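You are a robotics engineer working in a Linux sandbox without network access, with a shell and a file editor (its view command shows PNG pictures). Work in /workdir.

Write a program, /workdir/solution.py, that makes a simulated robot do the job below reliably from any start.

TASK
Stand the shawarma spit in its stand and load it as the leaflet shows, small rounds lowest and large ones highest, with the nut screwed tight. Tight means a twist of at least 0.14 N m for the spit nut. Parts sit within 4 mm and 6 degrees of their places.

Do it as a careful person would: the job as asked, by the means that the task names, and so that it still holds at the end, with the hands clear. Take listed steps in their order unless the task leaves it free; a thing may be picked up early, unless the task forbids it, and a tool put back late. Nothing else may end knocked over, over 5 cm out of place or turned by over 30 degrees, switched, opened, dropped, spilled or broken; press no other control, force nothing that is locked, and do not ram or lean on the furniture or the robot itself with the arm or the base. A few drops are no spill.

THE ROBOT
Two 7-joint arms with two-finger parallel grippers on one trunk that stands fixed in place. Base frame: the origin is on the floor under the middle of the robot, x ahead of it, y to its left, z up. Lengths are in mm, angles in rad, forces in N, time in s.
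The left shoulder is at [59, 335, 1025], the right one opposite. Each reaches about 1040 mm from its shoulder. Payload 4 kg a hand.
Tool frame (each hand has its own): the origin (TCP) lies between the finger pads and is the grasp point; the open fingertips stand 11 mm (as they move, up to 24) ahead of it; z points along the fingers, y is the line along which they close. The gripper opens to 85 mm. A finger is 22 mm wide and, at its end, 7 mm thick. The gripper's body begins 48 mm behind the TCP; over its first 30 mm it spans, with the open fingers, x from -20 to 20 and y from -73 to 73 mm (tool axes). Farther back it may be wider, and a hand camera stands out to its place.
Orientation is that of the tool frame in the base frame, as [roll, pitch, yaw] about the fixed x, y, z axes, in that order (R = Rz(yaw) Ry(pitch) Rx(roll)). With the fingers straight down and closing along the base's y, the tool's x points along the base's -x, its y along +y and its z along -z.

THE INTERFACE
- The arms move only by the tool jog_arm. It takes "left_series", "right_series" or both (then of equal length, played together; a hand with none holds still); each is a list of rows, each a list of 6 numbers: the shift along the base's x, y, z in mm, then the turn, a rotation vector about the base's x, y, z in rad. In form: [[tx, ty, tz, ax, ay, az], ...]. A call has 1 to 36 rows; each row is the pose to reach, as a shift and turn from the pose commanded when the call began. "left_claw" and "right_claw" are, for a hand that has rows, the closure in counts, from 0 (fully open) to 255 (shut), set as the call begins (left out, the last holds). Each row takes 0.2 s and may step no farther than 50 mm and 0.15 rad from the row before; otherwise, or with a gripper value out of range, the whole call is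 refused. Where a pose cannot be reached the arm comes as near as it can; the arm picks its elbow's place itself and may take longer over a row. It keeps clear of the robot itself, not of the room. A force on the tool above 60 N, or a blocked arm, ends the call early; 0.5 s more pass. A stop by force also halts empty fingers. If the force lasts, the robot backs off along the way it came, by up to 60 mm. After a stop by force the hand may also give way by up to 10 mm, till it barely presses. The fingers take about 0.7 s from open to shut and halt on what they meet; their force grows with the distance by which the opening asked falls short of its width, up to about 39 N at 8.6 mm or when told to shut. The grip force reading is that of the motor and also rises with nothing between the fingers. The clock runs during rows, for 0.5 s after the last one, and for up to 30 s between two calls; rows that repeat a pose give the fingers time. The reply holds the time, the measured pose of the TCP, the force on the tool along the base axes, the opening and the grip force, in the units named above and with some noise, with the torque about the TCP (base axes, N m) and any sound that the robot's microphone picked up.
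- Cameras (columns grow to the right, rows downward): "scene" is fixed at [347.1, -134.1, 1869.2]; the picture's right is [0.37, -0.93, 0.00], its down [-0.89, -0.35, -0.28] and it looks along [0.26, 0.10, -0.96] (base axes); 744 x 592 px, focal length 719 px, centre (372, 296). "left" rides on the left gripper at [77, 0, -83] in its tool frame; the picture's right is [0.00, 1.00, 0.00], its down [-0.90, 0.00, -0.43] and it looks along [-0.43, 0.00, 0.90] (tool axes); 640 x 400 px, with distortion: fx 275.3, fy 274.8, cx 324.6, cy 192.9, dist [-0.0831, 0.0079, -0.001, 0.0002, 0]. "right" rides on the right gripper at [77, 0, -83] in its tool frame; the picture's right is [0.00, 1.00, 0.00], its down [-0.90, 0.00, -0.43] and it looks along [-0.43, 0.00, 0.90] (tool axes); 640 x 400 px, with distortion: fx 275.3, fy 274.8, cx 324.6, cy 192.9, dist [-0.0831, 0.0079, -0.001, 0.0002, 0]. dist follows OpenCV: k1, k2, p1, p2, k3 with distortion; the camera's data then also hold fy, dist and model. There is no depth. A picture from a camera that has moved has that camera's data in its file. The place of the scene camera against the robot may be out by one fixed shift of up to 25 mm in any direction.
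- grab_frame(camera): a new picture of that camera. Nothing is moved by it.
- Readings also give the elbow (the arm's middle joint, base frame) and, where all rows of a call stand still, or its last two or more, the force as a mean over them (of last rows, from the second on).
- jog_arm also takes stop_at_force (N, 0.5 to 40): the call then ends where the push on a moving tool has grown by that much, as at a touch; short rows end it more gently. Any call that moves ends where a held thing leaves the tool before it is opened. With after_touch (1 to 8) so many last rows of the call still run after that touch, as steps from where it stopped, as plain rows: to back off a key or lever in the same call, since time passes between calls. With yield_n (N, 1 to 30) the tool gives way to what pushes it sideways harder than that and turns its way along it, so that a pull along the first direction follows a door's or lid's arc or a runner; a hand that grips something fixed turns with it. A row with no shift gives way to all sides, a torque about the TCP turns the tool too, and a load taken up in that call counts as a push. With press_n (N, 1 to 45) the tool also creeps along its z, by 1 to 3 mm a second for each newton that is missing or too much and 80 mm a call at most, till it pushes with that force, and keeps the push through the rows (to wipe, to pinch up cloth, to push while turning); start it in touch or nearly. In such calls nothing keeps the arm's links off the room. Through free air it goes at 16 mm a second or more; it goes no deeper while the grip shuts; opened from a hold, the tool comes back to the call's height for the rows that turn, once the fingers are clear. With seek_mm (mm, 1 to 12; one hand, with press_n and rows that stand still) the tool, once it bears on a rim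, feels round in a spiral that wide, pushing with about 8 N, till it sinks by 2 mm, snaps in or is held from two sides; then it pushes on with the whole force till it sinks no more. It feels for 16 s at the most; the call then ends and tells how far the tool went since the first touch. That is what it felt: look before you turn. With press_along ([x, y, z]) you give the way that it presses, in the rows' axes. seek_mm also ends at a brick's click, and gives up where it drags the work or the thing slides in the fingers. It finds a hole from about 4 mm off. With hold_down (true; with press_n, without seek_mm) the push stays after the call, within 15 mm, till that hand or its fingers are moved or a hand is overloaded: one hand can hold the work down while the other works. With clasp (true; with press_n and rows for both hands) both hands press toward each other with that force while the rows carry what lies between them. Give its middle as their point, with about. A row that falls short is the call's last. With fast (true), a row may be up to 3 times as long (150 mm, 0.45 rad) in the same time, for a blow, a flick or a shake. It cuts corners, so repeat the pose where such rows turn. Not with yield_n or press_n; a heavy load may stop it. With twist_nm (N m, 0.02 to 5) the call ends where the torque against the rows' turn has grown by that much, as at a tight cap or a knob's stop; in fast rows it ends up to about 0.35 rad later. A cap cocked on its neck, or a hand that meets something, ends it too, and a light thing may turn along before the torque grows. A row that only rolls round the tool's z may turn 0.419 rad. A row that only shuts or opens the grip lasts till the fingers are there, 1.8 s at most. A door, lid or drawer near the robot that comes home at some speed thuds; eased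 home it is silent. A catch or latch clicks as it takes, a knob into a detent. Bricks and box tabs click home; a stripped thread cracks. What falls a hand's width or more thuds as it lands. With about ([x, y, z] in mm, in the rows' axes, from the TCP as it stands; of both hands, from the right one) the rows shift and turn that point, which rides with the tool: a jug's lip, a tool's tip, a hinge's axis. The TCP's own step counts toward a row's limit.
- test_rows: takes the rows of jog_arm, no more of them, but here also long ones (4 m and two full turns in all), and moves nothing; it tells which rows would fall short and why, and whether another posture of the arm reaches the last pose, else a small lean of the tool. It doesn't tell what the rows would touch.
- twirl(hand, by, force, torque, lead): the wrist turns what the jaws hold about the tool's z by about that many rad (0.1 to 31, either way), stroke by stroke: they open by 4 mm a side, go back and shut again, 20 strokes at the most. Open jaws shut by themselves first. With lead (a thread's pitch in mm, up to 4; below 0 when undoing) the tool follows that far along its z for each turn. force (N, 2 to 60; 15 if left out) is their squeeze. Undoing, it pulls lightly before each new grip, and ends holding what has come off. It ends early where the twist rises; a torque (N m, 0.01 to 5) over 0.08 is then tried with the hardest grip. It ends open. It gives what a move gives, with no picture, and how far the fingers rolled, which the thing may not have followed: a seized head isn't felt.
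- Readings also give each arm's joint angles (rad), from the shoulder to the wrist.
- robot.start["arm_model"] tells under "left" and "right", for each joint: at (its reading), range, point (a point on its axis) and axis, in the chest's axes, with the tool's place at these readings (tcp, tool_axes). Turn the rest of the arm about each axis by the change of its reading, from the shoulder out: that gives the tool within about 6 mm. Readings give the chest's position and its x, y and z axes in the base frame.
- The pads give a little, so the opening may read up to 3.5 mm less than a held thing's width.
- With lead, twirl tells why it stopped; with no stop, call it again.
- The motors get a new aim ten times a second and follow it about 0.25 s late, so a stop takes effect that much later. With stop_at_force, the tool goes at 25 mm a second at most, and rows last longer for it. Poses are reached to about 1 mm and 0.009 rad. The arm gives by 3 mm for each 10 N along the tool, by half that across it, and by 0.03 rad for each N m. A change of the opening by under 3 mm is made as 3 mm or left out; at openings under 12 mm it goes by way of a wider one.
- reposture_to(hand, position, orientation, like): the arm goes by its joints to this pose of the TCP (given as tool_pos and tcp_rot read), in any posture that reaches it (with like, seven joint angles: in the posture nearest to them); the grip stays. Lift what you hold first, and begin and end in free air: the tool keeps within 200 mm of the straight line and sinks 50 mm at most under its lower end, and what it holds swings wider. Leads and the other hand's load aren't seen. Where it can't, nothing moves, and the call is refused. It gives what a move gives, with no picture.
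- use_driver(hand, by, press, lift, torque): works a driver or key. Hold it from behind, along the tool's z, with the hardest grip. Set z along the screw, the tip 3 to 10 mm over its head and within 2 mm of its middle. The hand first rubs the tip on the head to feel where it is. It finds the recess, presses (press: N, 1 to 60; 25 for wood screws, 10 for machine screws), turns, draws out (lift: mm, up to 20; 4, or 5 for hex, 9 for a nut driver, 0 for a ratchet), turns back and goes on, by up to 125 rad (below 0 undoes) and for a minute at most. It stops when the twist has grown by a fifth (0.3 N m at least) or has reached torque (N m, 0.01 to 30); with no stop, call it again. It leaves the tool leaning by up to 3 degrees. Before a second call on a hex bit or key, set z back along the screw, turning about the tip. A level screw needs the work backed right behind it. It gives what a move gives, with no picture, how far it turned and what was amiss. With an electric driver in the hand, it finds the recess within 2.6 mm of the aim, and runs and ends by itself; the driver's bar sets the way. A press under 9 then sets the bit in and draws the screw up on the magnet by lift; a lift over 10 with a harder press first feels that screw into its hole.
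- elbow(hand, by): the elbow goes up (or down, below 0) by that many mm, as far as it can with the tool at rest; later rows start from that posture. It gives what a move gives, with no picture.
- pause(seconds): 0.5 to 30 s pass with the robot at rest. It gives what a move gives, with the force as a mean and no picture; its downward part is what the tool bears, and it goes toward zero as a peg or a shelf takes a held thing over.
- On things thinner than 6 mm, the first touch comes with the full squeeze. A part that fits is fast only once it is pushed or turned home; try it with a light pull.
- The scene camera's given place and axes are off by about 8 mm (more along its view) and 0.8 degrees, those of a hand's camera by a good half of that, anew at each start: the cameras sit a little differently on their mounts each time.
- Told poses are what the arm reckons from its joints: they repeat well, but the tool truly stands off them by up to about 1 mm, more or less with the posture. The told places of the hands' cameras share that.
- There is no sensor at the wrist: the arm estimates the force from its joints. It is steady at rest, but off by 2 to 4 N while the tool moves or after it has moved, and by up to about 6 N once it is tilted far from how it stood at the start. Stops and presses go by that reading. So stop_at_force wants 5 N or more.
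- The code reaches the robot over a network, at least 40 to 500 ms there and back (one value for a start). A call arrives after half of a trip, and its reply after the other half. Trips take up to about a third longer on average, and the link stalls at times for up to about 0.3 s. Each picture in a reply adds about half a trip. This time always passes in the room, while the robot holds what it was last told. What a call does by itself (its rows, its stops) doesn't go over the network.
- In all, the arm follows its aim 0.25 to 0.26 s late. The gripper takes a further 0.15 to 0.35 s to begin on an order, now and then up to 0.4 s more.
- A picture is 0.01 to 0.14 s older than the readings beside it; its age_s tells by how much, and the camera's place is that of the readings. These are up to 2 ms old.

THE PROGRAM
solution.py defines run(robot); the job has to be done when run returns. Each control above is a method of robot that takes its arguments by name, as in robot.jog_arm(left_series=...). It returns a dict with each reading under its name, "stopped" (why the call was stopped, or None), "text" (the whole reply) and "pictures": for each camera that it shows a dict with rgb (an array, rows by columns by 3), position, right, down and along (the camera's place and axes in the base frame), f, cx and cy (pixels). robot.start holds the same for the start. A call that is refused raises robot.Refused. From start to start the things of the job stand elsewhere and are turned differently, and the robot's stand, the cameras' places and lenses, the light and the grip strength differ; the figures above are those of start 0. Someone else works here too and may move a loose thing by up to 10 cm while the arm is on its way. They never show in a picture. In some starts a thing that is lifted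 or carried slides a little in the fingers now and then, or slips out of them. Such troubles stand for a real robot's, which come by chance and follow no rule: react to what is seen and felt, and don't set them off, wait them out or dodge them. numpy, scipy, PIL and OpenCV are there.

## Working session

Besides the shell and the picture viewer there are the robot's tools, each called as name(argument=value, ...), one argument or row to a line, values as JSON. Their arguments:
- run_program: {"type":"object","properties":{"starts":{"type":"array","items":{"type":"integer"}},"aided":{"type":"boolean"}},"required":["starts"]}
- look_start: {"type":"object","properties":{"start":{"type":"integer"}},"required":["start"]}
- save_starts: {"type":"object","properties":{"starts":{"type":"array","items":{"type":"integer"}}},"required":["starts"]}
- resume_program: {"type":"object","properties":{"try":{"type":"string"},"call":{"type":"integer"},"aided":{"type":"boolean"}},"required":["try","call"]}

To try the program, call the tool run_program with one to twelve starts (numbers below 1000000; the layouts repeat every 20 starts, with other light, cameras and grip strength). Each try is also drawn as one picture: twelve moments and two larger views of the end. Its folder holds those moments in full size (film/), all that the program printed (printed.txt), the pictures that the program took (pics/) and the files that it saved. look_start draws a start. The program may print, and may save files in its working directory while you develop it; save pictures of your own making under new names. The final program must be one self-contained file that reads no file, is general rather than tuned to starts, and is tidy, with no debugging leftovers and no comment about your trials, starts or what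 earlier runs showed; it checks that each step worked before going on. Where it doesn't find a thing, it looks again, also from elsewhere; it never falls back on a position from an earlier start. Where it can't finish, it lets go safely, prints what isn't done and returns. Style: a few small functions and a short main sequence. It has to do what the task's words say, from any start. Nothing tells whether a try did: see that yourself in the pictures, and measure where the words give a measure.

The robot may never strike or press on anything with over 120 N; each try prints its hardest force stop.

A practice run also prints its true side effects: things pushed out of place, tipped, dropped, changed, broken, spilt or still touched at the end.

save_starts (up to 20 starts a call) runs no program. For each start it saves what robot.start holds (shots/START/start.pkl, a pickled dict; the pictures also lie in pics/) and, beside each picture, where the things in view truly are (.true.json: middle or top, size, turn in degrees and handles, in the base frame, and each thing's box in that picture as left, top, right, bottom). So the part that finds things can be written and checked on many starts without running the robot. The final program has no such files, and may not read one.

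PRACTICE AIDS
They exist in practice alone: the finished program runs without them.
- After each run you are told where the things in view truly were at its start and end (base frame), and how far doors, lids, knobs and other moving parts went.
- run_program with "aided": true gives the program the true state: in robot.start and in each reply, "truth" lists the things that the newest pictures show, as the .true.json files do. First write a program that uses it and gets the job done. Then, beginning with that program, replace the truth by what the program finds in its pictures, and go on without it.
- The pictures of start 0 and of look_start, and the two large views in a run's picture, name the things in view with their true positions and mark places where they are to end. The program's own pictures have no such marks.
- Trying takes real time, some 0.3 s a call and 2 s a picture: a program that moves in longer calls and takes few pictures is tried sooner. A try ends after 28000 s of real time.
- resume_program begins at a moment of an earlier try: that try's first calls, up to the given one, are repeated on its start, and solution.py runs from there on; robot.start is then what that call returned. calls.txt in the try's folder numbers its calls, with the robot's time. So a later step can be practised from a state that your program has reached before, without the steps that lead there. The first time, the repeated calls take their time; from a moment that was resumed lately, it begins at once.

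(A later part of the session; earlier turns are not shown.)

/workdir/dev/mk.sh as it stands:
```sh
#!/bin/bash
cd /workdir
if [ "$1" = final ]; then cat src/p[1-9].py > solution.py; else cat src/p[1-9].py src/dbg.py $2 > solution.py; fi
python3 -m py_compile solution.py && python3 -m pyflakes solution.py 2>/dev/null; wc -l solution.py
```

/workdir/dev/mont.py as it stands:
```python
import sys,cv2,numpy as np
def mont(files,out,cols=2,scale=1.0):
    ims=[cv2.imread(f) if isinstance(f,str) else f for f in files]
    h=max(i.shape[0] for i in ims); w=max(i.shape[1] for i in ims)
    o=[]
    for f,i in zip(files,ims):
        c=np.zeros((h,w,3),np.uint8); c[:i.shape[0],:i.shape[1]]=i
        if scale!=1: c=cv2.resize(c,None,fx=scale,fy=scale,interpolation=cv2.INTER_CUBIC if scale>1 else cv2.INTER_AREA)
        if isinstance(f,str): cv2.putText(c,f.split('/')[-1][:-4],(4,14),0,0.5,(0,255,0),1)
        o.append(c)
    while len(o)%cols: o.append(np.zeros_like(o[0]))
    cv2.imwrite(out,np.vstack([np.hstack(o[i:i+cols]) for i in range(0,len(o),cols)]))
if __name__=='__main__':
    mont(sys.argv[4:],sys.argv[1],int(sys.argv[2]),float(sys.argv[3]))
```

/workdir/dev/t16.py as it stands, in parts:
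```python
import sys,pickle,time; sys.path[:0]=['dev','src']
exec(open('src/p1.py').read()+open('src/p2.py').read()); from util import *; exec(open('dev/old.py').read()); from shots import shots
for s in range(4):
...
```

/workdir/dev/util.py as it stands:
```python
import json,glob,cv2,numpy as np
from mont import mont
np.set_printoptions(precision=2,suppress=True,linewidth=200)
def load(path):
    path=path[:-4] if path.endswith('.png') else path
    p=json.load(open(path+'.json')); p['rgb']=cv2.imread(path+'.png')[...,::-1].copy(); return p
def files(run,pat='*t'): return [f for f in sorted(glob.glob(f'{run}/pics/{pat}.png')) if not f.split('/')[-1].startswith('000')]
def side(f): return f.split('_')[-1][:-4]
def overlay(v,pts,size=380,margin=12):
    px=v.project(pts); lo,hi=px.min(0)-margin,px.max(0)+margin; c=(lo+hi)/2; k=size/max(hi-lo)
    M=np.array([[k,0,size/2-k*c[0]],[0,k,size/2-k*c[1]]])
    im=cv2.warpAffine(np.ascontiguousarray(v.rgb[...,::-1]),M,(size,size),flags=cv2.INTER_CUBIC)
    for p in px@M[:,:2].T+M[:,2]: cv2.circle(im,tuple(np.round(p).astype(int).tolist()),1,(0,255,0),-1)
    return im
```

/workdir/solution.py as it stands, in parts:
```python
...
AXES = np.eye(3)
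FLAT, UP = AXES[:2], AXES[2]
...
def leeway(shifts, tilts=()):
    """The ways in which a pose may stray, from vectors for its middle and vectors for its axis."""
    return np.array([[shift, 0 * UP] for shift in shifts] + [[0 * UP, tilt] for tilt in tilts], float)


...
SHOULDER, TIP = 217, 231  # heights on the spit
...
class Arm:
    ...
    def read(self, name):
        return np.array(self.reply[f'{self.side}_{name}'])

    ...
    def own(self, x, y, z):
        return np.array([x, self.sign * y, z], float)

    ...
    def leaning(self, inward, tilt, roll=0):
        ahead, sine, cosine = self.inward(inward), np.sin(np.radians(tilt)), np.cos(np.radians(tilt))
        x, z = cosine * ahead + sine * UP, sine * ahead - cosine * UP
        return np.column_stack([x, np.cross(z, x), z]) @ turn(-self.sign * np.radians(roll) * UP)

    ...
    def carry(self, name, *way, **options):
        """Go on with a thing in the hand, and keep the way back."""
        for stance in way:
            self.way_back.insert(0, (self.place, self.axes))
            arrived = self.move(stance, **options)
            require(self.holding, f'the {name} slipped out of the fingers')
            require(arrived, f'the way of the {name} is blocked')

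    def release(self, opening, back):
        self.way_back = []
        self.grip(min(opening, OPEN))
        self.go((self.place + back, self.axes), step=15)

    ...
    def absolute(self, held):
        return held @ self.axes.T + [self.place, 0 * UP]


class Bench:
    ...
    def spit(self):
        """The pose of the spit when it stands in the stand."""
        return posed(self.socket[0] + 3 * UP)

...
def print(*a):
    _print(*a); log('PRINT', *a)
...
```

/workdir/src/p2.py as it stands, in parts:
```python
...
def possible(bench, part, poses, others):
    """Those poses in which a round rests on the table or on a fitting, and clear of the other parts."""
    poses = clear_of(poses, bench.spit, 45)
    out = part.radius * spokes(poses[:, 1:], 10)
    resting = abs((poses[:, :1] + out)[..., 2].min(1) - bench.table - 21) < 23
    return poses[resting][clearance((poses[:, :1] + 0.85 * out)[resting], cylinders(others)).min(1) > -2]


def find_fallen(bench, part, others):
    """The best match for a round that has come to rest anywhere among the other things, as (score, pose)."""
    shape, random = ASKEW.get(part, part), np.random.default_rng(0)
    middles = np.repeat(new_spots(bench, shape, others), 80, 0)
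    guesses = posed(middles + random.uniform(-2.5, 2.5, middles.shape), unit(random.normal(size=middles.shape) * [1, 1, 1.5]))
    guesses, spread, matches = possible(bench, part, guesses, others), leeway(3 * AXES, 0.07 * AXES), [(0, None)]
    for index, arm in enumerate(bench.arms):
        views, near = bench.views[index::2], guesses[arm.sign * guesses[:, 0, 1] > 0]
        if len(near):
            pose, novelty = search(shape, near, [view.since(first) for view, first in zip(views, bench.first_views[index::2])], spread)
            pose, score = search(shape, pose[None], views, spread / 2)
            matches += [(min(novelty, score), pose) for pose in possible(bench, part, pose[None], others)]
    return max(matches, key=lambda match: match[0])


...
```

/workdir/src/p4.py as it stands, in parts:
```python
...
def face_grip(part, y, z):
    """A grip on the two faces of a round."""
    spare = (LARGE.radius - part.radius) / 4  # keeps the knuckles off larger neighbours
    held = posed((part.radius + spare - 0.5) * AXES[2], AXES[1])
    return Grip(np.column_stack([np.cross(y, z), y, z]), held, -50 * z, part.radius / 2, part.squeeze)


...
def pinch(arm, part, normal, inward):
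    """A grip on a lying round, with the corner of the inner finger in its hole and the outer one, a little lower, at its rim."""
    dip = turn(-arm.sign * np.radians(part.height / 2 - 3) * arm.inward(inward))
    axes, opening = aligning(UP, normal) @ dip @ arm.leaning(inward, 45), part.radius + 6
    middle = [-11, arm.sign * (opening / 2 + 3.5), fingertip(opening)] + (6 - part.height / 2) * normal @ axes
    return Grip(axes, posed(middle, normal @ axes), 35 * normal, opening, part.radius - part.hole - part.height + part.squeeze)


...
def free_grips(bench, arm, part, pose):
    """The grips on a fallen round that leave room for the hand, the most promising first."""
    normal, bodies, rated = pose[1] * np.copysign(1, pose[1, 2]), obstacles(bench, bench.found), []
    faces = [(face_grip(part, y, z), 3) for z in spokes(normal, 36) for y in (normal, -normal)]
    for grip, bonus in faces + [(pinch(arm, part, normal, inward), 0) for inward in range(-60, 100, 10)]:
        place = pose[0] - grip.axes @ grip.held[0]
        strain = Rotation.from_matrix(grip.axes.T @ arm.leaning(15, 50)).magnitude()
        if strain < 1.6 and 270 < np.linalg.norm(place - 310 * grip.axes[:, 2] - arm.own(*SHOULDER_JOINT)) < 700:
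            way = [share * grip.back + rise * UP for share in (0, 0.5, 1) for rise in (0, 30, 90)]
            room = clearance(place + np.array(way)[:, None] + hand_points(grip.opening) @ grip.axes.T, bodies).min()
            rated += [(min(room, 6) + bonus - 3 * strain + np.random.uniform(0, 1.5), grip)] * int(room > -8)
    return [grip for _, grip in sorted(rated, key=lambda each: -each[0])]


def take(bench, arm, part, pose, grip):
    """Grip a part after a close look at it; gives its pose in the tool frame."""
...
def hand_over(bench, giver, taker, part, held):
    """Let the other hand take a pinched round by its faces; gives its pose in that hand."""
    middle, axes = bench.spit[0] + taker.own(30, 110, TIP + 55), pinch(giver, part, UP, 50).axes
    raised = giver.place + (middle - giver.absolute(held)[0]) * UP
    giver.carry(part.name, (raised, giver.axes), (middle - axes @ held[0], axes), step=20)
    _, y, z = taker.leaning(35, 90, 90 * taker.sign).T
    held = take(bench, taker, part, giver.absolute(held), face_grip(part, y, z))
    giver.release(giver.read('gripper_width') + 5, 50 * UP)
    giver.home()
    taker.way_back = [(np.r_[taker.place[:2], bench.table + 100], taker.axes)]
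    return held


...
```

run_program(
  starts=[4,7,8,9,10,11],
  aided=true,
)

```text
start 4: the program did not end by itself; ended at 872 s after 377 calls; force stops 0; side effects: none; picture: runs/032_start4/film.png
truly, at the start (base frame, mm): shawarma spit middle [625.0, 170.0, 877.0], turned -90.0 degrees; foot plate middle [760.0, -194.0, 787.0], turned 90.0 degrees; small chicken round middle [760.0, 286.0, 789.0], turned 90.0 degrees; small chicken round middle [760.0, -286.0, 789.0], turned 90.0 degrees; fat round middle [760.0, 194.0, 794.0], turned 90.0 degrees; medium chicken round middle [760.0, 240.0, 799.0], turned -180.0 degrees; medium chicken round middle [760.0, -148.0, 799.0], turned -180.0 degrees; medium chicken round middle [760.0, -378.0, 799.0], turned -180.0 degrees; fat round middle [760.0, -332.0, 794.0], turned 90.0 degrees; large chicken round middle [760.0, 332.0, 809.0], turned 90.0 degrees; large chicken round middle [760.0, 148.0, 809.0], turned 90.0 degrees; large chicken round middle [760.0, -240.0, 809.0], turned 90.0 degrees; onion half middle [543.0, -149.0, 750.0], turned -74.0 degrees; cored tomato middle [647.0, -270.0, 757.0], turned -98.0 degrees; top collar middle [640.0, -368.0, 746.0], turned -53.0 degrees; spit nut middle [637.0, 279.0, 747.0], turned -97.0 degrees
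truly, at the end (base frame, mm): shawarma spit middle [690.0, 0.0, 877.0], turned -90.0 degrees; foot plate middle [690.0, 0.0, 783.0], turned -50.0 degrees; small chicken round middle [689.0, 0.0, 793.0], turned -94.0 degrees; small chicken round middle [691.0, -1.0, 807.0], turned -50.0 degrees; fat round middle [760.0, 194.0, 794.0], turned 90.0 degrees; medium chicken round middle [760.0, 240.0, 799.0], turned -180.0 degrees; medium chicken round middle [760.0, -147.0, 799.0], turned 180.0 degrees; medium chicken round middle [760.0, -377.0, 799.0], turned -179.0 degrees; fat round middle [857.0, -116.0, 755.0], turned 174.0 degrees; large chicken round middle [760.0, 332.0, 809.0], turned 90.0 degrees; large chicken round middle [760.0, 148.0, 809.0], turned -90.0 degrees; large chicken round middle [759.0, -240.0, 809.0], turned -91.0 degrees; onion half middle [543.0, -149.0, 750.0], turned -74.0 degrees; cored tomato middle [633.0, -267.0, 757.0], turned -113.0 degrees; top collar middle [640.0, -368.0, 746.0], turned -53.0 degrees; spit nut middle [637.0, 279.0, 747.0], turned -97.0 degrees
DROP 3 fat round 189
the fat round slipped out of the fingers
the way to the fat round is blocked
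the way of the fat round is blocked
the fingers missed the fat round

start 7: the program ran to its end; ended at 1527 s after 646 calls; force stops 0; side effects: none; picture: runs/032_start7/film.png
truly, at the start (base frame, mm): shawarma spit middle [625.0, 170.0, 877.0], turned -90.0 degrees; foot plate middle [760.0, -194.0, 787.0], turned 90.0 degrees; small chicken round middle [760.0, 286.0, 789.0], turned 90.0 degrees; small chicken round middle [760.0, -286.0, 789.0], turned 90.0 degrees; fat round middle [760.0, 194.0, 794.0], turned 90.0 degrees; medium chicken round middle [760.0, 240.0, 799.0], turned 180.0 degrees; medium chicken round middle [760.0, -148.0, 799.0], turned 180.0 degrees; medium chicken round middle [760.0, -378.0, 799.0], turned 180.0 degrees; fat round middle [760.0, -332.0, 794.0], turned 90.0 degrees; large chicken round middle [760.0, 332.0, 809.0], turned 90.0 degrees; large chicken round middle [760.0, 148.0, 809.0], turned 90.0 degrees; large chicken round middle [760.0, -240.0, 809.0], turned 90.0 degrees; onion half middle [583.0, -81.0, 750.0], turned -126.0 degrees; cored tomato middle [583.0, -256.0, 757.0], turned -104.0 degrees; top collar middle [513.0, -321.0, 746.0], turned -88.0 degrees; spit nut middle [536.0, 180.0, 747.0], turned -73.0 degrees
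truly, at the end (base frame, mm): shawarma spit middle [690.0, 0.0, 877.0], turned -90.0 degrees; foot plate middle [690.0, 0.0, 783.0], turned -40.0 degrees; small chicken round middle [689.0, 0.0, 807.0], turned -90.0 degrees; small chicken round middle [689.0, -1.0, 793.0], turned -31.0 degrees; fat round middle [760.0, 194.0, 794.0], turned 90.0 degrees; medium chicken round middle [690.0, -1.0, 849.0], turned -101.0 degrees; medium chicken round middle [749.0, -66.0, 767.0], turned -137.0 degrees; medium chicken round middle [689.0, -2.0, 835.0], turned -37.0 degrees; fat round middle [689.0, -1.0, 821.0], turned -60.0 degrees; large chicken round middle [760.0, 332.0, 809.0], turned -91.0 degrees; large chicken round middle [760.0, 148.0, 809.0], turned 90.0 degrees; large chicken round middle [760.0, -241.0, 809.0], turned -90.0 degrees; onion half middle [583.0, -81.0, 750.0], turned -126.0 degrees; cored tomato middle [583.0, -256.0, 757.0], turned -104.0 degrees; top collar middle [513.0, -321.0, 746.0], turned -88.0 degrees; spit nut middle [536.0, 180.0, 747.0], turned -73.0 degrees
DROP 1 small round 78
DROP 3 fat round 141
DROP 4 medium round 70
DROP 5 medium round 79
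DROP 6 medium round 165
the way of the medium round is blocked
the way of the medium round is blocked
the way of the medium round is blocked
the way to the medium round is blocked
giving up - not done: 9

start 8: the program ran to its end; ended at 1303 s after 631 calls; force stops 0; side effects: none; picture: runs/032_start8/film.png
truly, at the start (base frame, mm): shawarma spit middle [625.0, 170.0, 877.0], turned -90.0 degrees; foot plate middle [760.0, -194.0, 787.0], turned 90.0 degrees; small chicken round middle [760.0, 286.0, 789.0], turned 90.0 degrees; small chicken round middle [760.0, -286.0, 789.0], turned 90.0 degrees; fat round middle [760.0, 194.0, 794.0], turned 90.0 degrees; medium chicken round middle [760.0, 240.0, 799.0], turned 180.0 degrees; medium chicken round middle [760.0, -148.0, 799.0], turned 180.0 degrees; medium chicken round middle [760.0, -378.0, 799.0], turned 180.0 degrees; fat round middle [760.0, -332.0, 794.0], turned 90.0 degrees; large chicken round middle [760.0, 332.0, 809.0], turned 90.0 degrees; large chicken round middle [760.0, 148.0, 809.0], turned 90.0 degrees; large chicken round middle [760.0, -240.0, 809.0], turned 90.0 degrees; onion half middle [631.0, -171.0, 750.0], turned -71.0 degrees; cored tomato middle [532.0, -168.0, 757.0], turned -81.0 degrees; top collar middle [558.0, -323.0, 746.0], turned -127.0 degrees; spit nut middle [511.0, 256.0, 747.0], turned -62.0 degrees
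truly, at the end (base frame, mm): shawarma spit middle [690.0, 0.0, 877.0], turned -90.0 degrees; foot plate middle [690.0, 0.0, 783.0], turned -48.0 degrees; small chicken round middle [690.0, 0.0, 793.0], turned -93.0 degrees; small chicken round middle [689.0, 0.0, 807.0], turned -31.0 degrees; medium chicken round middle [689.0, 1.0, 835.0], turned -71.0 degrees; medium chicken round middle [688.0, -1.0, 863.0], turned -38.0 degrees; medium chicken round middle [689.0, -1.0, 849.0], turned -38.0 degrees; fat round middle [689.0, 0.0, 821.0], turned -35.0 degrees; large chicken round middle [689.0, 1.0, 905.0], turned -95.0 degrees; large chicken round middle [689.0, -1.0, 919.0], turned -91.0 degrees; large chicken round middle [689.0, -1.0, 891.0], turned -38.0 degrees; onion half middle [631.0, -171.0, 750.0], turned -71.0 degrees; cored tomato middle [531.0, -173.0, 757.0], turned -82.0 degrees; top collar middle [558.0, -323.0, 746.0], turned -127.0 degrees; spit nut middle [511.0, 256.0, 747.0], turned -62.0 degrees
DROP 3 fat round 94
DROP 4 medium round 152
the way to the medium round is blocked
the fat round is not to be seen
DROP 7 fat round 154
DROP 10 large round 76

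start 9: the program ran to its end; ended at 1090 s after 506 calls; force stops 0; side effects: none; picture: runs/032_start9/film.png
truly, at the start (base frame, mm): shawarma spit middle [625.0, 170.0, 877.0], turned -90.0 degrees; foot plate middle [760.0, -194.0, 787.0], turned 90.0 degrees; small chicken round middle [760.0, 286.0, 789.0], turned 90.0 degrees; small chicken round middle [760.0, -286.0, 789.0], turned 90.0 degrees; fat round middle [760.0, 194.0, 794.0], turned 90.0 degrees; medium chicken round middle [760.0, 240.0, 799.0], turned 180.0 degrees; medium chicken round middle [760.0, -148.0, 799.0], turned 180.0 degrees; medium chicken round middle [760.0, -378.0, 799.0], turned 180.0 degrees; fat round middle [760.0, -332.0, 794.0], turned 90.0 degrees; large chicken round middle [760.0, 332.0, 809.0], turned 90.0 degrees; large chicken round middle [760.0, 148.0, 809.0], turned 90.0 degrees; large chicken round middle [760.0, -240.0, 809.0], turned 90.0 degrees; onion half middle [584.0, -99.0, 750.0], turned -64.0 degrees; cored tomato middle [639.0, -241.0, 757.0], turned -109.0 degrees; top collar middle [630.0, -352.0, 746.0], turned -121.0 degrees; spit nut middle [556.0, 190.0, 747.0], turned -105.0 degrees
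truly, at the end (base frame, mm): shawarma spit middle [690.0, 0.0, 877.0], turned -90.0 degrees; small chicken round middle [689.0, 0.0, 807.0], turned -91.0 degrees; small chicken round middle [689.0, 0.0, 793.0], turned -28.0 degrees; medium chicken round middle [689.0, 1.0, 835.0], turned -93.0 degrees; medium chicken round middle [689.0, -1.0, 863.0], turned -37.0 degrees; medium chicken round middle [689.0, -1.0, 849.0], turned -37.0 degrees; fat round middle [690.0, -1.0, 821.0], turned -36.0 degrees; large chicken round middle [760.0, 332.0, 809.0], turned 90.0 degrees; large chicken round middle [771.0, 232.0, 777.0], turned -123.0 degrees; large chicken round middle [689.0, 0.0, 891.0], turned -39.0 degrees; onion half middle [584.0, -99.0, 750.0], turned -64.0 degrees; cored tomato middle [639.0, -241.0, 757.0], turned -109.0 degrees; top collar middle [630.0, -352.0, 746.0], turned -121.0 degrees; spit nut middle [556.0, 190.0, 747.0], turned -105.0 degrees
DROP 9 large round 142
the large round slipped out of the fingers
the large round slipped out of the fingers
the large round slipped out of the fingers
the large round slipped out of the fingers
giving up - not done: 6

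start 10: the program ran to its end; ended at 1830 s after 743 calls; force stops 0; side effects: none; picture: runs/032_start10/film.png
truly, at the start (base frame, mm): shawarma spit middle [625.0, 170.0, 877.0], turned -90.0 degrees; foot plate middle [760.0, -194.0, 787.0], turned 90.0 degrees; small chicken round middle [760.0, 286.0, 789.0], turned 90.0 degrees; small chicken round middle [760.0, -286.0, 789.0], turned 90.0 degrees; fat round middle [760.0, 194.0, 794.0], turned 90.0 degrees; medium chicken round middle [760.0, 240.0, 799.0], turned -180.0 degrees; medium chicken round middle [760.0, -148.0, 799.0], turned -180.0 degrees; medium chicken round middle [760.0, -378.0, 799.0], turned -180.0 degrees; fat round middle [760.0, -332.0, 794.0], turned 90.0 degrees; large chicken round middle [760.0, 332.0, 809.0], turned 90.0 degrees; large chicken round middle [760.0, 148.0, 809.0], turned 90.0 degrees; large chicken round middle [760.0, -240.0, 809.0], turned 90.0 degrees; onion half middle [579.0, -142.0, 750.0], turned -126.0 degrees; cored tomato middle [628.0, -270.0, 757.0], turned -96.0 degrees; top collar middle [643.0, -354.0, 746.0], turned -121.0 degrees; spit nut middle [538.0, 272.0, 747.0], turned -115.0 degrees
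truly, at the end (base frame, mm): shawarma spit middle [690.0, 0.0, 877.0], turned -90.0 degrees; foot plate middle [690.0, 0.0, 783.0], turned -49.0 degrees; small chicken round middle [689.0, 1.0, 807.0], turned -91.0 degrees; small chicken round middle [689.0, 0.0, 793.0], turned -33.0 degrees; medium chicken round middle [689.0, 0.0, 835.0], turned 128.0 degrees; medium chicken round middle [689.0, 0.0, 863.0], turned 77.0 degrees; medium chicken round middle [690.0, 0.0, 849.0], turned -177.0 degrees; fat round middle [689.0, 0.0, 821.0], turned -61.0 degrees; large chicken round middle [689.0, 0.0, 905.0], turned -97.0 degrees; large chicken round middle [689.0, -1.0, 919.0], turned -158.0 degrees; large chicken round middle [688.0, 0.0, 891.0], turned 163.0 degrees; onion half middle [579.0, -142.0, 750.0], turned -126.0 degrees; cored tomato middle [628.0, -270.0, 757.0], turned -96.0 degrees; top collar middle [643.0, -354.0, 746.0], turned -121.0 degrees; spit nut middle [538.0, 272.0, 747.0], turned -115.0 degrees
DROP 3 fat round 73
DROP 4 medium round 115
DROP 5 medium round 184
DROP 6 medium round 99
DROP 7 fat round 99
DROP 8 large round 180
DROP 10 large round 65

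start 11: the program ran to its end; ended at 884 s after 346 calls; force stops 0; side effects: none; picture: runs/032_start11/film.png
truly, at the start (base frame, mm): shawarma spit middle [625.0, 170.0, 877.0], turned -90.0 degrees; foot plate middle [760.0, -194.0, 787.0], turned 90.0 degrees; small chicken round middle [760.0, 286.0, 789.0], turned 90.0 degrees; small chicken round middle [760.0, -286.0, 789.0], turned 90.0 degrees; fat round middle [760.0, 194.0, 794.0], turned 90.0 degrees; medium chicken round middle [760.0, 240.0, 799.0], turned 180.0 degrees; medium chicken round middle [760.0, -148.0, 799.0], turned 180.0 degrees; medium chicken round middle [760.0, -378.0, 799.0], turned 180.0 degrees; fat round middle [760.0, -332.0, 794.0], turned 90.0 degrees; large chicken round middle [760.0, 332.0, 809.0], turned 90.0 degrees; large chicken round middle [760.0, 148.0, 809.0], turned 90.0 degrees; large chicken round middle [760.0, -240.0, 809.0], turned 90.0 degrees; onion half middle [508.0, -50.0, 750.0], turned -83.0 degrees; cored tomato middle [540.0, -136.0, 757.0], turned -94.0 degrees; top collar middle [559.0, -275.0, 746.0], turned -109.0 degrees; spit nut middle [535.0, 287.0, 747.0], turned -91.0 degrees
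truly, at the end (base frame, mm): shawarma spit middle [690.0, 0.0, 877.0], turned -90.0 degrees; foot plate middle [690.0, -1.0, 783.0], turned -40.0 degrees; small chicken round middle [689.0, 0.0, 793.0], turned -99.0 degrees; small chicken round middle [689.0, -1.0, 807.0], turned -42.0 degrees; fat round middle [760.0, 194.0, 794.0], turned 90.0 degrees; medium chicken round middle [760.0, 240.0, 799.0], turned 180.0 degrees; medium chicken round middle [760.0, -148.0, 799.0], turned 180.0 degrees; medium chicken round middle [743.0, -374.0, 799.0], turned -90.0 degrees; fat round middle [830.0, -316.0, 763.0], turned -146.0 degrees; large chicken round middle [760.0, 332.0, 809.0], turned 90.0 degrees; large chicken round middle [760.0, 148.0, 809.0], turned 90.0 degrees; large chicken round middle [761.0, -240.0, 809.0], turned 90.0 degrees; onion half middle [508.0, -50.0, 750.0], turned -83.0 degrees; cored tomato middle [536.0, -176.0, 757.0], turned -96.0 degrees; top collar middle [559.0, -275.0, 746.0], turned -109.0 degrees; spit nut middle [535.0, 287.0, 747.0], turned -91.0 degrees
DROP 3 fat round 147
the way to the fat round is blocked
the way to the fat round is blocked
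the fingers missed the fat round
the way to the fat round is blocked
giving up - not done: 12
```

```bash
cd /workdir; tail -12 runs/032_start4/log.txt | cut -c1-200; for s in 4 7 8 9 10 11; do echo == $s; grep -E 'PRINT|FALLEN|GRIP' runs/032_start$s/log.txt | cut -c1-130; done
```

```text
     see find_parts:451     spit nut [637.1 278.4 747.3] [0. 0. 1.] score 0.65 [346, 363] 3.6s true [637.0, 279.0, 747.0] tilt 0 err [ 0.1 -0.6  0.3]
     found large round [ 758.  -239.5  808.3] [0. 1. 0.]
     found medium round [759.  239.6 798.3] [0. 1. 0.]
     found medium round [ 760.3 -378.2  798.3] [0. 1. 0.]
     found large round [758.8 331.4 808.3] [0. 1. 0.]
     found large round [759.  147.6 808.3] [0. 1. 0.]
     found medium round [ 759.4 -147.5  798.3] [0. 1. 0.]
     found fat round [757.9 193.5 793.3] [0. 1. 0.]
     found onion half [ 542.9 -149.3  749.8] [0. 0. 1.]
     found tomato [ 632.4 -268.   756.8] [0. 0. 1.]
     found top collar [ 639.9 -369.2  745.8] [0. 0. 1.]
     found spit nut [637.1 278.4 747.3] [0. 0. 1.]
== 4
PRINT DROP 3 fat round 189
FALLEN fat round [ 698.5 -300.6  767.6] [ 0.36 -0.03 -0.93] true ([698.0, -301.0, 764.0], 23) 
GRIP pinch [ 0.9   0.15 -0.41] [0.4  0.1  0.91] room 6 of 21
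PRINT the fat round slipped out of the fingers
FALLEN fat round [ 848.3 -113.7  758.8] [-0.15 -0.04 -0.99] true ([851.0, -112.0, 756.0], 169) 
GRIP pinch [ 0.57  0.14 -0.81] [0.8  0.1  0.59] room -0 of 9
PRINT the way to the fat round is blocked
FALLEN fat round [ 848.5 -113.5  758.5] [0.15 0.04 0.99] true ([851.0, -112.0, 756.0], 169) 
GRIP pinch [ 0.4   0.46 -0.79] [0.67 0.44 0.6 ] room -3 of 9
PRINT the way of the fat round is blocked
FALLEN fat round [ 851.5 -115.3  758.4] [0.14 0.04 0.99] true ([854.0, -114.0, 755.0], 169) 
GRIP pinch [ 0.41  0.46 -0.79] [0.66 0.45 0.6 ] room -4 of 10
PRINT the fingers missed the fat round
== 7
PRINT DROP 1 small round 78
FALLEN fat round [ 760.2 -331.9  793.8] [0. 1. 0.] true ([760.0, -332.0, 794.0], 90) rack
PRINT DROP 3 fat round 141
FALLEN fat round [ 741.8 -335.6  786.7] [ 0.05 -0.94  0.33] true ([742.0, -340.0, 791.0], 63) 
GRIP face [ 0.92 -0.09 -0.38] [0.39 0.32 0.86] room 12 of 23
PRINT DROP 4 medium round 70
FALLEN medium round [ 759.5 -377.8  798.8] [0. 1. 0.] true ([760.0, -378.0, 799.0], 90) rack
PRINT DROP 5 medium round 79
FALLEN large round [759.3 332.9 808.8] [0. 1. 0.] true ([760.0, 332.0, 809.0], 90) rack
PRINT DROP 6 medium round 165
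FALLEN medium round [744.6 -61.8 767.3] [-0.03 -0.04  1.  ] true ([745.0, -62.0, 767.0], 0) 
GRIP pinch [ 0.09  0.73 -0.68] [0.15 0.66 0.73] room 5 of 7
PRINT the way of the medium round is blocked
FALLEN medium round [744.6 -64.1 767.3] [ 0.03  0.05 -1.  ] true ([745.0, -64.0, 767.0], 0) 
GRIP pinch [ 0.53  0.53 -0.67] [0.55 0.38 0.74] room 1 of 7
PRINT the way of the medium round is blocked
FALLEN medium round [747.3 -63.9 766. ] [ 0.04  0.05 -1.  ] true ([748.0, -64.0, 767.0], 0) 
GRIP pinch [ 0.53  0.53 -0.66] [0.55 0.38 0.75] room 1 of 7
PRINT the way of the medium round is blocked
FALLEN medium round [748.8 -66.  766.9] [-0.05  0.13 -0.99] true ([749.0, -66.0, 767.0], 7) 
GRIP pinch [ 0.56  0.49 -0.67] [0.67 0.22 0.71] room -3 of 7
PRINT the way to the medium round is blocked
FALLEN medium round [748.5 -66.1 766.9] [ 0.05 -0.13  0.99] true ([749.0, -66.0, 767.0], 7) 
PRINT giving up - not done: 9
== 8
PRINT DROP 3 fat round 94
FALLEN fat round [ 743.9 -333.1  792.7] [0. 1. 0.] true ([745.0, -333.0, 795.0], 90) rack
PRINT DROP 4 medium round 152
FALLEN medium round [745.3 209.2 799.6] [ 0.02 -0.97 -0.23] true ([746.0, 209.0, 799.0], 103) 
GRIP face [ 0.71  0.17 -0.69] [ 0.71 -0.15  0.69] room 16 of 17
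PRINT the way to the medium round is blocked
FALLEN medium round [745.4 208.8 799.2] [-0.05  0.97  0.23] true ([747.0, 209.0, 799.0], 103) 
GRIP face [ 0.7   0.2  -0.68] [ 0.71 -0.12  0.69] room 14 of 16
PRINT the fat round is not to be seen
FALLEN fat round [767.9 191.6 796.6] [-0.    1.    0.09] true ([771.0, 191.0, 794.0], 95) 
GRIP face [ 0.83  0.05 -0.55] [ 0.55 -0.07  0.83] room 9 of 13
PRINT DROP 7 fat round 154
FALLEN fat round [869.6 247.8 744.9] [ 0.07 -0.01 -1.  ] true ([870.0, 248.0, 747.0], 0) 
GRIP pinch [ 0.68  0.31 -0.66] [0.54 0.4  0.74] room 0 of 14
PRINT DROP 10 large round 76
FALLEN large round [756.9 139.1 776. ] [ 0.04 -0.04 -1.  ] true ([759.0, 139.0, 777.0], 0) 
GRIP pinch [ 0.34 -0.66 -0.67] [ 0.37 -0.56  0.74] room 7 of 14
== 9
PRINT DROP 9 large round 142
FALLEN large round [773.3 224.4 777.7] [ 0.03 -0.02 -1.  ] true ([776.0, 224.0, 777.0], 0) 
GRIP pinch [ 0.42  0.57 -0.7 ] [0.29 0.65 0.7 ] room 7 of 17
PRINT the large round slipped out of the fingers
FALLEN large round [772.2 226.5 777.7] [-0.03  0.02  1.  ] true ([775.0, 226.0, 777.0], 0) 
GRIP pinch [ 0.42  0.57 -0.7 ] [0.29 0.65 0.7 ] room 7 of 17
PRINT the large round slipped out of the fingers
FALLEN large round [770.  228.9 777.5] [-0.03  0.02  1.  ] true ([773.0, 229.0, 777.0], 0) 
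GRIP pinch [ 0.52  0.49 -0.7 ] [0.39 0.59 0.7 ] room 4 of 17
PRINT the large round slipped out of the fingers
FALLEN large round [769.2 230.3 777.3] [ 0.03 -0.02 -1.  ] true ([772.0, 230.0, 777.0], 0) 
GRIP pinch [ 0.42  0.57 -0.7 ] [0.29 0.65 0.7 ] room 7 of 17
PRINT the large round slipped out of the fingers
FALLEN large round [767.9 231.7 777.3] [ 0.04 -0.   -1.  ] true ([771.0, 232.0, 777.0], 0) 
PRINT giving up - not done: 6
== 10
PRINT DROP 3 fat round 73
FALLEN large round [ 759.4 -239.9  807.7] [0. 1. 0.] true ([761.0, -240.0, 809.0], 90) rack
PRINT DROP 4 medium round 115
FALLEN medium round [780.8 272.2 777.1] [-0.05  0.02  1.  ] true ([782.0, 272.0, 777.0], 0) 
GRIP pinch [ 0.53  0.5  -0.69] [0.38 0.59 0.71] room -0 of 17
PRINT DROP 5 medium round 184
FALLEN medium round [ 840.5 -512.6  746.8] [-0.03  0.03  1.  ] true ([843.0, -514.0, 747.0], 180) 
GRIP pinch [ 0.71  0.15 -0.69] [0.68 0.1  0.72] room 6 of 11
PRINT DROP 6 medium round 99
FALLEN medium round [ 747.7 -188.1  791.2] [ 0.02 -0.37 -0.93] true ([749.0, -188.0, 792.0], 155) 
GRIP pinch [ 0.09  0.39 -0.92] [0.16 0.9  0.4 ] room 6 of 22
PRINT DROP 7 fat round 99
FALLEN fat round [748.  195.1 796.1] [ 0. -1. -0.] true ([749.0, 194.0, 794.0], 90) rack
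PRINT DROP 8 large round 180
FALLEN large round [ 818.4 -271.6  766.7] [ 0.3  -0.    0.95] true ([820.0, -272.0, 767.0], 161) 
GRIP pinch [ 0.4   0.29 -0.87] [0.86 0.19 0.47] room 4 of 16
PRINT DROP 10 large round 65
FALLEN large round [829.7 167.9 766.4] [0.28 0.01 0.96] true ([832.0, 166.0, 764.0], 17) 
GRIP pinch [ 0.46 -0.18 -0.87] [ 0.87 -0.07  0.48] room 18 of 11
== 11
PRINT DROP 3 fat round 147
FALLEN fat round [ 828.6 -312.5  764.4] [0.31 0.   0.95] true ([829.0, -313.0, 763.0], 21) 
GRIP pinch [ 0.34  0.39 -0.85] [0.83 0.31 0.47] room -4 of 16
PRINT the way to the fat round is blocked
FALLEN fat round [ 829.1 -312.6  763.5] [-0.31  0.   -0.95] true ([829.0, -313.0, 763.0], 21) 
GRIP pinch [ 0.39 -0.31 -0.87] [ 0.78 -0.4   0.49] room -2 of 16
PRINT the way to the fat round is blocked
FALLEN fat round [ 829.5 -310.9  764.2] [-0.31 -0.   -0.95] true ([830.0, -311.0, 763.0], 20) 
GRIP pinch [ 0.45 -0.08 -0.89] [ 0.87 -0.17  0.46] room -1 of 16
PRINT the fingers missed the fat round
FALLEN fat round [ 830.  -315.5  764.1] [-0.3  -0.   -0.95] true ([830.0, -316.0, 763.0], 20) 
GRIP pinch [ 0.44  0.17 -0.88] [0.89 0.08 0.46] room -1 of 16
PRINT the way to the fat round is blocked
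FALLEN fat round [ 830.  -315.8  764. ] [-0.31  0.   -0.95] true ([830.0, -316.0, 763.0], 20) 
PRINT giving up - not done: 12
```

```bash
cd /workdir; tail -3 runs/032_start4/printed.txt; ls runs/032_start4; free -m; f(){ awk -v n=$2 '/GRIP/{g++} g==n' runs/032_start$1/log.txt | awk '/PRINT/{print; exit} {print}' | sed -E 's/ q \[.*\]//' | cut -c1-190; }; f 9 1; f 7 2; f 4 1; f 11 1; f 11 3; f 4 3
```

```text
the way to the fat round is blocked
the way of the fat round is blocked
the fingers missed the fat round
calls.txt
film
film.png
log.txt
pics
printed.txt
solution.py
views.pkl
               total        used        free      shared  buff/cache   available
Mem:            3984         273        3788          13          92        3710
Swap:              0           0           0
GRIP pinch [ 0.42  0.57 -0.7 ] [0.29 0.65 0.7 ] room 7 of 17
 329  663.3 jog retrieve:907           l [ 736.3  241.4 1049.5] F [ 3. -2.  2.] w 85.1 0.2 
 330  665.3 jog take:871               l [735.3 241.3 828.7] F [ 2. -2.  3.] w 67.8 0.1 
     see find_again:514     large round [773.6 226.  777.7] [ 0.03 -0.02 -1.  ] score 0.65 [331] 0.2s true [776.0, 224.0, 777.0] tilt 0 err [-2.4  2.   0.7]
 332  666.6 jog take:879               l [736.9 242.9 828.9] F [ 3. -0.  2.] w 67.8 0.0 
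 333  667.4 jog take:879               l [735.2 243.4 828.9] F [ 4. -0.  4.] w 67.8 0.1 
 334  668.3 jog take:879               l [736.8 242.8 829.1] F [ 1. -0.  2.] w 67.8 0.1 
 335  670.3 jog take:880               l [736.7 242.8 794.6] F [ 3. -1.  3.] w 67.8 0.1 
 336  672.1 jog take:882               l [737.5 241.5 797.8] F [ 0. -2.  6.] w 53.8 5.8 
 337  673.2 jog retrieve:910           l [737.  242.4 802.7] F [ 2. -1.  2.] w 50.9 0.7 STOP stopped in row 2 (left hand): the held thing left the tool; the commanded pose is now the measure
PRINT the large round slipped out of the fingers
GRIP pinch [ 0.09  0.73 -0.68] [0.15 0.66 0.73] room 5 of 7
 460 1071.2 jog retrieve:907           r [ 776.1  -74.4 1051.9] F [1. 2. 2.] w 85.3 0.1 
 461 1073.5 jog take:871               r [775.5 -76.3 822.3] F [1. 1. 1.] w 59.3 0.0 
     see find_again:514     medium round [745.4 -62.8 767.3] [-0.03 -0.04  1.  ] score 0.39 [462] 0.1s true [745.0, -62.0, 767.0] tilt 0 err [ 0.4 -0.8  0.3]
 463 1075.0 jog take:879               r [776.2 -75.9 822. ] F [1. 2. 3.] w 58.8 0.1 
 464 1076.0 jog take:879               r [777.5 -77.1 822.8] F [1. 2. 4.] w 58.8 0.0 
 465 1076.9 jog take:879               r [777.2 -75.7 822.8] F [2. 3. 4.] w 58.8 0.1 
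 466 1079.8 jog take:880               r [776.5 -75.7 787.7] F [2. 2. 2.] w 59.3 0.1 
 467 1081.8 jog take:882               r [776.6 -76.2 788.5] F [2. 0. 4.] w 46.0 14.3 
 468 1083.0 jog retrieve:910           r [777.2 -76.7 794.3] F [1. 0. 0.] w 45.5 13.3 
 469 1085.5 jog retrieve:910           r [ 805.7 -109.1  802.6] F [1. 2. 0.] w 45.5 12.4 
 470 1088.8 jog hand_over:893          r [ 804.6 -109.3  991.2] F [ 0.  2. -2.] w 45.5 12.7  right hand out of reach, approached as far as the arm can: row 11 (row 11: joint 4 at its end (1 
PRINT the way of the medium round is blocked
GRIP pinch [ 0.9   0.15 -0.41] [0.4  0.1  0.91] room 6 of 21
 186  402.1 jog retrieve:907           r [ 676.  -330.9 1050.8] F [-1.  1. -1.] w 85.2 0.1 
 187  404.9 jog take:871               r [ 678.1 -330.8  820. ] F [-0.  1.  0.] w 53.2 0.0 
     see find_again:514     fat round [ 697.4 -301.8  767.6] [ 0.36 -0.03 -0.93] score 0.70 [188] 0.3s true [698.0, -301.0, 764.0] tilt 23 err [-0.6 -0.8  3.6]
 189  406.2 jog take:879               r [ 676.1 -332.2  820.7] F [-2.  2.  0.] w 53.2 0.0 
 190  408.2 jog take:880               r [ 688.7 -334.5  787.7] F [-0.  1.  2.] w 53.2 0.1 
 191  409.7 jog take:882               r [ 688.5 -334.2  788.2] F [-1.  2.  4.] w 40.0 5.0 
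 192  410.8 jog retrieve:910           r [ 688.6 -334.4  795.3] F [-0.  2. -2.] w 40.0 4.7 
 193  411.8 jog retrieve:910           r [ 688.2 -334.   803.2] F [-1.  1. -2.] w 40.0 4.6 
 194  416.2 jog hand_over:893          r [ 688.9 -333.2 1081.4] F [-1.  2. -2.] w 40.0 4.3 
 195  422.1 jog hand_over:893          r [ 740.    82.7 1085.2] F [-1.  1. -2.] w 40.0 4.6 
 196  426.2 jog take:871               l [ 638.2  166.  1063.8] F [-1. -4.  3.] w 23.1 0.0 
     see find_again:519     fat round [ 721.3  107.5 1061.9] [-0.11  0.07  0.99] score 0.55 [197, 198] 0.5s true [723.0, 107.0, 1061.0] tilt 3 err [-1.7  0.5  0.9]
 199  428.4 jog take:879               l [ 639.5  164.7 1048.3] F [ 0. -5.  1.] w 23.1 0.0 
 200  431.8 jog take:880               l [ 679.4  137.7 1055.3] F [-1. -4.  1.] w 23.1 0.1 STOP stopped in row 7 (right hand): the held thing left the tool; the commanded pose is now the mea
 201  432.5 jog take:882               l [ 679.4  137.6 1055.5] F [-0. -3.  1.] w 22.4 1.5 STOP stopped in row 1 (right hand): the held thing left the tool; the commanded pose is now the mea
 202  433.9 jog hand_over:896          r [ 740.    83.  1086.5] F [-1.  3. -1.] w 45.2 0.1 
 203  435.4 jog hand_over:896          r [ 740.1   82.6 1135. ] F [-1.  3.  1.] w 45.2 0.0 
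 204  439.8 jog home:663               r [ 579.6 -268.8 1080.6] F [-1.  1. -2.] w 45.2 0.0 
 205  441.4 jog bring:924              l [ 679.8  137.9 1105.9] F [ 3. -4. -3.] w 10.4 0.1 
PRINT the fat round slipped out of the fingers
GRIP pinch [ 0.34  0.39 -0.85] [0.83 0.31 0.47] room -4 of 16
 182  439.4 jog retrieve:907           r [ 838.3 -338.8 1052.7] F [ 2.  3. -1.] w 84.8 0.0  right hand out of reach, approached as far as the arm can: row 8 (row 8: the arm is stretched; sho
 183  444.1 jog home:663               r [ 580.3 -269.6 1079.6] F [-0.  4. -0.] w 84.8 0.0 
 184  447.5 jog retrieve:907           r [ 825.7 -335.6 1049.9] F [0. 2. 0.] w 84.8 0.0 
 185  450.4 jog take:871               r [ 825.4 -336.8  823.5] F [ 0. -0. -0.] w 54.0 0.0 
     see find_again:514     fat round [ 828.6 -313.1  764.4] [0.31 0.   0.95] score 0.68 [186] 0.2s true [829.0, -313.0, 763.0] tilt 21 err [-0.4 -0.1  1.4]
 187  452.1 jog take:879               r [ 825.8 -338.1  825. ] F [ 1.  1. -1.] w 54.0 0.0 
 188  453.1 jog take:879               r [ 825.4 -337.1  824.9] F [ 0.  1. -0.] w 54.0 0.1 
 189  455.1 jog take:880               r [ 820.7 -335.7  807.6] F [-0.  4. -1.] w 53.5 0.1 STOP stopped in row 4 (right hand): the force on the tool changed by as much as was asked; the comm
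PRINT the way to the fat round is blocked
GRIP pinch [ 0.45 -0.08 -0.89] [ 0.87 -0.17  0.46] room -1 of 16
 265  680.5 jog retrieve:907           r [ 835.4 -339.7 1048.9] F [-1. -1. -1.] w 84.8 0.1 
 266  682.8 jog take:871               r [ 834.6 -341.   821.9] F [ 1.  1. -0.] w 54.0 0.0 
     see find_again:514     fat round [ 829.2 -312.   764.2] [-0.31 -0.   -0.95] score 0.70 [267] 0.2s true [830.0, -311.0, 763.0] tilt 20 err [-0.8 -1.   1.2]
 268  684.4 jog take:879               r [ 835.5 -341.5  820.9] F [ 0.  2. -1.] w 54.0 0.2 
 269  687.1 jog take:880               r [ 826.1 -342.3  790.5] F [2. 1. 2.] w 54.0 0.0 STOP stopped in row 5 (right hand): the force on the tool changed by as much as was asked; the command
 270  688.5 jog take:882               r [ 825.7 -343.4  791.7] F [2. 1. 2.] w 38.0 0.2 
PRINT the fingers missed the fat round
GRIP pinch [ 0.4   0.46 -0.79] [0.67 0.44 0.6 ] room -3 of 9
 286  660.3 jog retrieve:907           r [ 866.8 -142.3 1051.2] F [-0.  3.  0.] w 85.2 0.1  right hand out of reach, approached as far as the arm can: row 9 (row 9: the arm is stretched; sho
 287  662.4 jog take:871               r [ 872.8 -140.   812.9] F [-2.  2.  1.] w 53.2 0.0 
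     see find_again:514     fat round [ 851.  -113.4  758.5] [0.15 0.04 0.99] score 0.70 [288] 0.1s true [851.0, -112.0, 756.0] tilt 169 err [-0.  -1.4  2.5]
 289  663.7 jog take:879               r [ 873.7 -139.9  812.6] F [-1.  2.  1.] w 53.2 0.1 
 290  664.6 jog take:879               r [ 874.4 -140.1  812.6] F [-1.  2.  0.] w 53.2 0.1 
 291  666.9 jog take:880               r [ 869.1 -140.3  778. ] F [-3.  2.  1.] w 53.2 0.0 
 292  668.4 jog take:882               r [ 869.1 -140.   778.2] F [-2.  3.  1.] w 40.0 5.7 
 293  669.6 jog retrieve:910           r [ 869.  -140.   786.2] F [-2.  1. -0.] w 40.0 5.2 
 294  670.8 jog retrieve:910           r [ 869.6 -140.4  792.1] F [-1.  3.  0.] w 40.0 4.7 
 295  674.9 jog hand_over:893          r [ 868.  -140.6 1052.3] F [-2.  1. -2.] w 40.0 5.4  right hand out of reach, approached as far as the arm can: row 14 (row 14: joint 4 at its end (1 i
PRINT the way of the fat round is blocked
```

```bash
cd /workdir; /usr/bin/time -v python3 dev/f3.py 1 1 2>&1 | grep -E 'Maximum resident' ; python3 - <<'E'
p='src/p2.py'; s=open(p).read()
s=s.replace("""    guesses, spread, matches = possible(bench, part, guesses, others), leeway(3 * AXES, 0.07 * AXES), [(0, None)]
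""","""    guesses = np.concatenate([possible(bench, part, some, others) for some in np.array_split(guesses, 100)])
    spread, matches = leeway(3 * AXES, 0.07 * AXES), [(0, None)]
""")
open(p,'w').write(s)
p='src/p4.py'; s=open(p).read()
s=s.replace("(6 - part.height / 2) * normal @ axes","(min(8, part.height) - part.height / 2) * normal @ axes")
s=s.replace("opening, part.radius - part.hole - part.height + part.squeeze)","opening, part.radius - 11.5)")
s=s.replace("np.random.uniform(0, 1.5)","np.random.uniform(0, 3.5)")
old=s[s.index("    middle, axes = bench.spit[0] + taker.own(30, 110"):s.index("    giver.release(giver.read")]
new='''    way = [(giver.place + 110 * UP, giver.axes)]
    for outward, inward in (150, 25), (-110, 50):
        axes = pinch(giver, part, UP, inward).axes
        way.append((bench.spit[0] + giver.own(30, outward, TIP + 55) - axes @ held[0], axes))
    giver.carry(part.name, *way, step=20)
    _, y, z = taker.leaning(35, 90, 90 * taker.sign).T
    held = take(bench, taker, part, giver.absolute(held), face_grip(part, y, z)._replace(opening=40))
'''
s=s.replace(old,new)
open(p,'w').write(s)
E
dev/mk.sh; cat > /tmp/mem.py <<'E'
import resource,sys,runpy
sys.argv=['dev/f3.py','1','12']; runpy.run_path('dev/f3.py'); print(resource.getrusage(resource.RUSAGE_SELF).ru_maxrss//1024,'MB')
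E
python3 /tmp/mem.py | cut -c1-100; cp runs/032_start4/solution.py /tmp/old_sol.py; cp solution.py /tmp/new_sol.py; cp /tmp/old_sol.py solution.py; python3 /tmp/mem.py | cut -c1-100; dev/mk.sh dev dev/n12.py
```

```text
1147 solution.py
1 large [555.0, 227.0, 756.0] 9 | large [-0.2  1.5  1.9] tilt 7 sc 0.75 26+0s n24  [pinch z [ 7 -2 -
12 foot  [731.0, -215.0, 802.0] 123 | foot  [-87.6 509.9 -26.4] tilt 25 sc 0.52 20+0s n23  [pinch z 
483 MB
1 large [555.0, 227.0, 756.0] 9 | large [-0.2  1.5  1.9] tilt 7 sc 0.75 24+0s n24  [pinch z [ 6 -4 -
12 foot  [731.0, -215.0, 802.0] 123 | foot  [-87.6 509.9 -26.4] tilt 25 sc 0.52 21+0s n23  [pinch z 
524 MB
1191 solution.py
```

```bash
cd /workdir; tail -3 runs/032_start4/calls.txt; cat runs/032_start4/printed.txt | tail -5; ls -la --time-style=full-iso runs/032_start4 | head -12; ls -la --time-style=full-iso runs/032_start{7,8,9,10,11}/log.txt; sed -n 1,40p dev/t3.py; grep -n "def \|pickle.dump" dev/fallen_data.py; cat dev/rv.py
```

```text
374 864.2 s grab_frame
375 866.3 s jog_arm
376 871.5 s reposture_to
DROP 3 fat round 189
the fat round slipped out of the fingers
the way to the fat round is blocked
the way of the fat round is blocked
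the fingers missed the fat round
total 1984
drwxr-xr-x   4 agent agent    4096 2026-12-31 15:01:49.490529166 +0000 .
drwxr-xr-x 104 agent agent    4096 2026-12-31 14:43:53.222489830 +0000 ..
-rw-r--r--   1 agent agent    7857 1970-01-01 00:00:00.000000000 +0000 calls.txt
drwxr-xr-x   2 agent agent    4096 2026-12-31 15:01:49.309414186 +0000 film
-rw-r--r--   1 agent agent 1573084 1970-01-01 00:00:00.000000000 +0000 film.png
-rw-r--r--   1 agent agent   50492 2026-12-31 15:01:13.522527852 +0000 log.txt
drwxr-xr-x   2 agent agent   12288 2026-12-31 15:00:48.699681799 +0000 pics
-rw-r--r--   1 agent agent     167 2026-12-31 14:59:57.308038012 +0000 printed.txt
-rw-r--r--   1 agent agent   57530 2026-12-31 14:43:36.227026499 +0000 solution.py
-rw-r--r--   1 agent agent  297944 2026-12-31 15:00:48.750526946 +0000 views.pkl
-rw-r--r-- 1 agent agent 95098 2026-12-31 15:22:45.694575080 +0000 runs/032_start10/log.txt
-rw-r--r-- 1 agent agent 47079 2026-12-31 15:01:59.934529548 +0000 runs/032_start11/log.txt
-rw-r--r-- 1 agent agent 85235 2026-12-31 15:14:52.058557769 +0000 runs/032_start7/log.txt
-rw-r--r-- 1 agent agent 80558 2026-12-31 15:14:57.142557954 +0000 runs/032_start8/log.txt
-rw-r--r-- 1 agent agent 64373 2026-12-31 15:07:51.746542407 +0000 runs/032_start9/log.txt
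import sys,re,time; sys.path.insert(0,'dev')
from rv import *
np.set_printoptions(precision=1,suppress=True,linewidth=200)
class B: pass
def bench_of(name):
    R=Run(name); ns=[n for n,m in R.meta.items() if m.get('where','').startswith('survey')]
    b=B(); mk=lambda ns:[R.view(n) for p in zip(ns[:7],ns[7:14]) for n in p]
    b.views=mk(ns[:14]); b.first=b.views
    m=[l for l in open(R.dir+'/log.txt') if 'find_square' in l]
    sq=[np.array(re.search(r'\[(.*?)\]',l)[1].split(),float) for l in m]
    b.socket=S.posed(sq[0]); b.table=sq[0][2]-34; b.holder=S.posed(sq[1])
    b.racks=np.concatenate(list(S.rack_places(b))); b.views=mk(ns[-14:])
    T={}
    for n in ns[-14:]:
        for t in R.meta[n]['truth']: T[(t['name'],tuple(np.round(np.array(t['centre'])/8)))]=t
    b.truth=list(T.values()); b.R=R
    return b
def axis_of(t):
    return S.turn(np.radians(t['yaw'])*S.UP)@S.turn(np.radians(t['tilt'])*S.AXES[0])@S.UP
if __name__=='__main__':
  for d in sorted(glob.glob('runs/'+sys.argv[1])):
    b=bench_of(d.split('/')[-1]); t0=time.time(); F=S.find_racked(b,S.ROUNDS); print(d,len(F),f'{time.time()-t0:.1f}s'); used=set()
    for part,pose in F:
        t=min(b.truth,key=lambda t:np.linalg.norm(pose[0]-t['centre'])); e=pose[0]-t['centre']; used.add(id(t))
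        if np.linalg.norm(e[:2])>3.5 or part.name.split()[0] not in t['name'] or abs(t['tilt']-90)>2: print('  ',part.name,pose[0],pose[1]*57.3,'|',t['name'],t['centre'],t['tilt'],t['yaw'],e)
    for t in b.truth:
        if id(t) not in used and ('round' in t['name'] or 'plate' in t['name']): print('   MISSED',t['name'],t['centre'],t['tilt'],t['yaw'])
3:def cases(pats):
18:def sheet(C,out):
29:    C=cases(sys.argv[2:]); pickle.dump(C,open(sys.argv[1],'wb'))
"""Offline access to the views of a run."""
import sys,pickle,glob,types,numpy as np,cv2
sys.path.insert(0,'/workdir/dev')
from util import load,overlay
from mont import mont
S=types.ModuleType('S'); exec(compile(''.join(open(f).read() for f in sorted(glob.glob('/workdir/src/p[1-9].py'))),'src','exec'),S.__dict__)
class Run:
    def __init__(s,name):
        s.dir='/workdir/runs/'+name; d=pickle.load(open(s.dir+'/views.pkl','rb')); s.cal=d['cal']
        fs=[f for f in glob.glob(s.dir+'/pics/*.png') if not f.split('/')[-1].startswith('000_')]
        fs.sort(key=lambda f:int(f.split('/')[-1].split('_')[0]))
        s.meta={v['n']:dict(v,file=f) for v,f in zip(d['views'],fs)}
        assert all(m['side'] in m['file'] for m in s.meta.values())
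    def view(s,n):
        m=s.meta[n]; mount,grey=s.cal[m['side']]
        v=S.View(load(m['file']),m['tool'],mount,grey); v.n=n; v.meta=m; return v
    def truth(s,n,key):
        return [t for t in s.meta[n]['truth'] if key in t['name']]
    def show(s,ns,out='/workdir/v/a.png',cols=2,scale=1.3):
        mont([s.meta[n]['file'] for n in ns],out,cols,scale)
```

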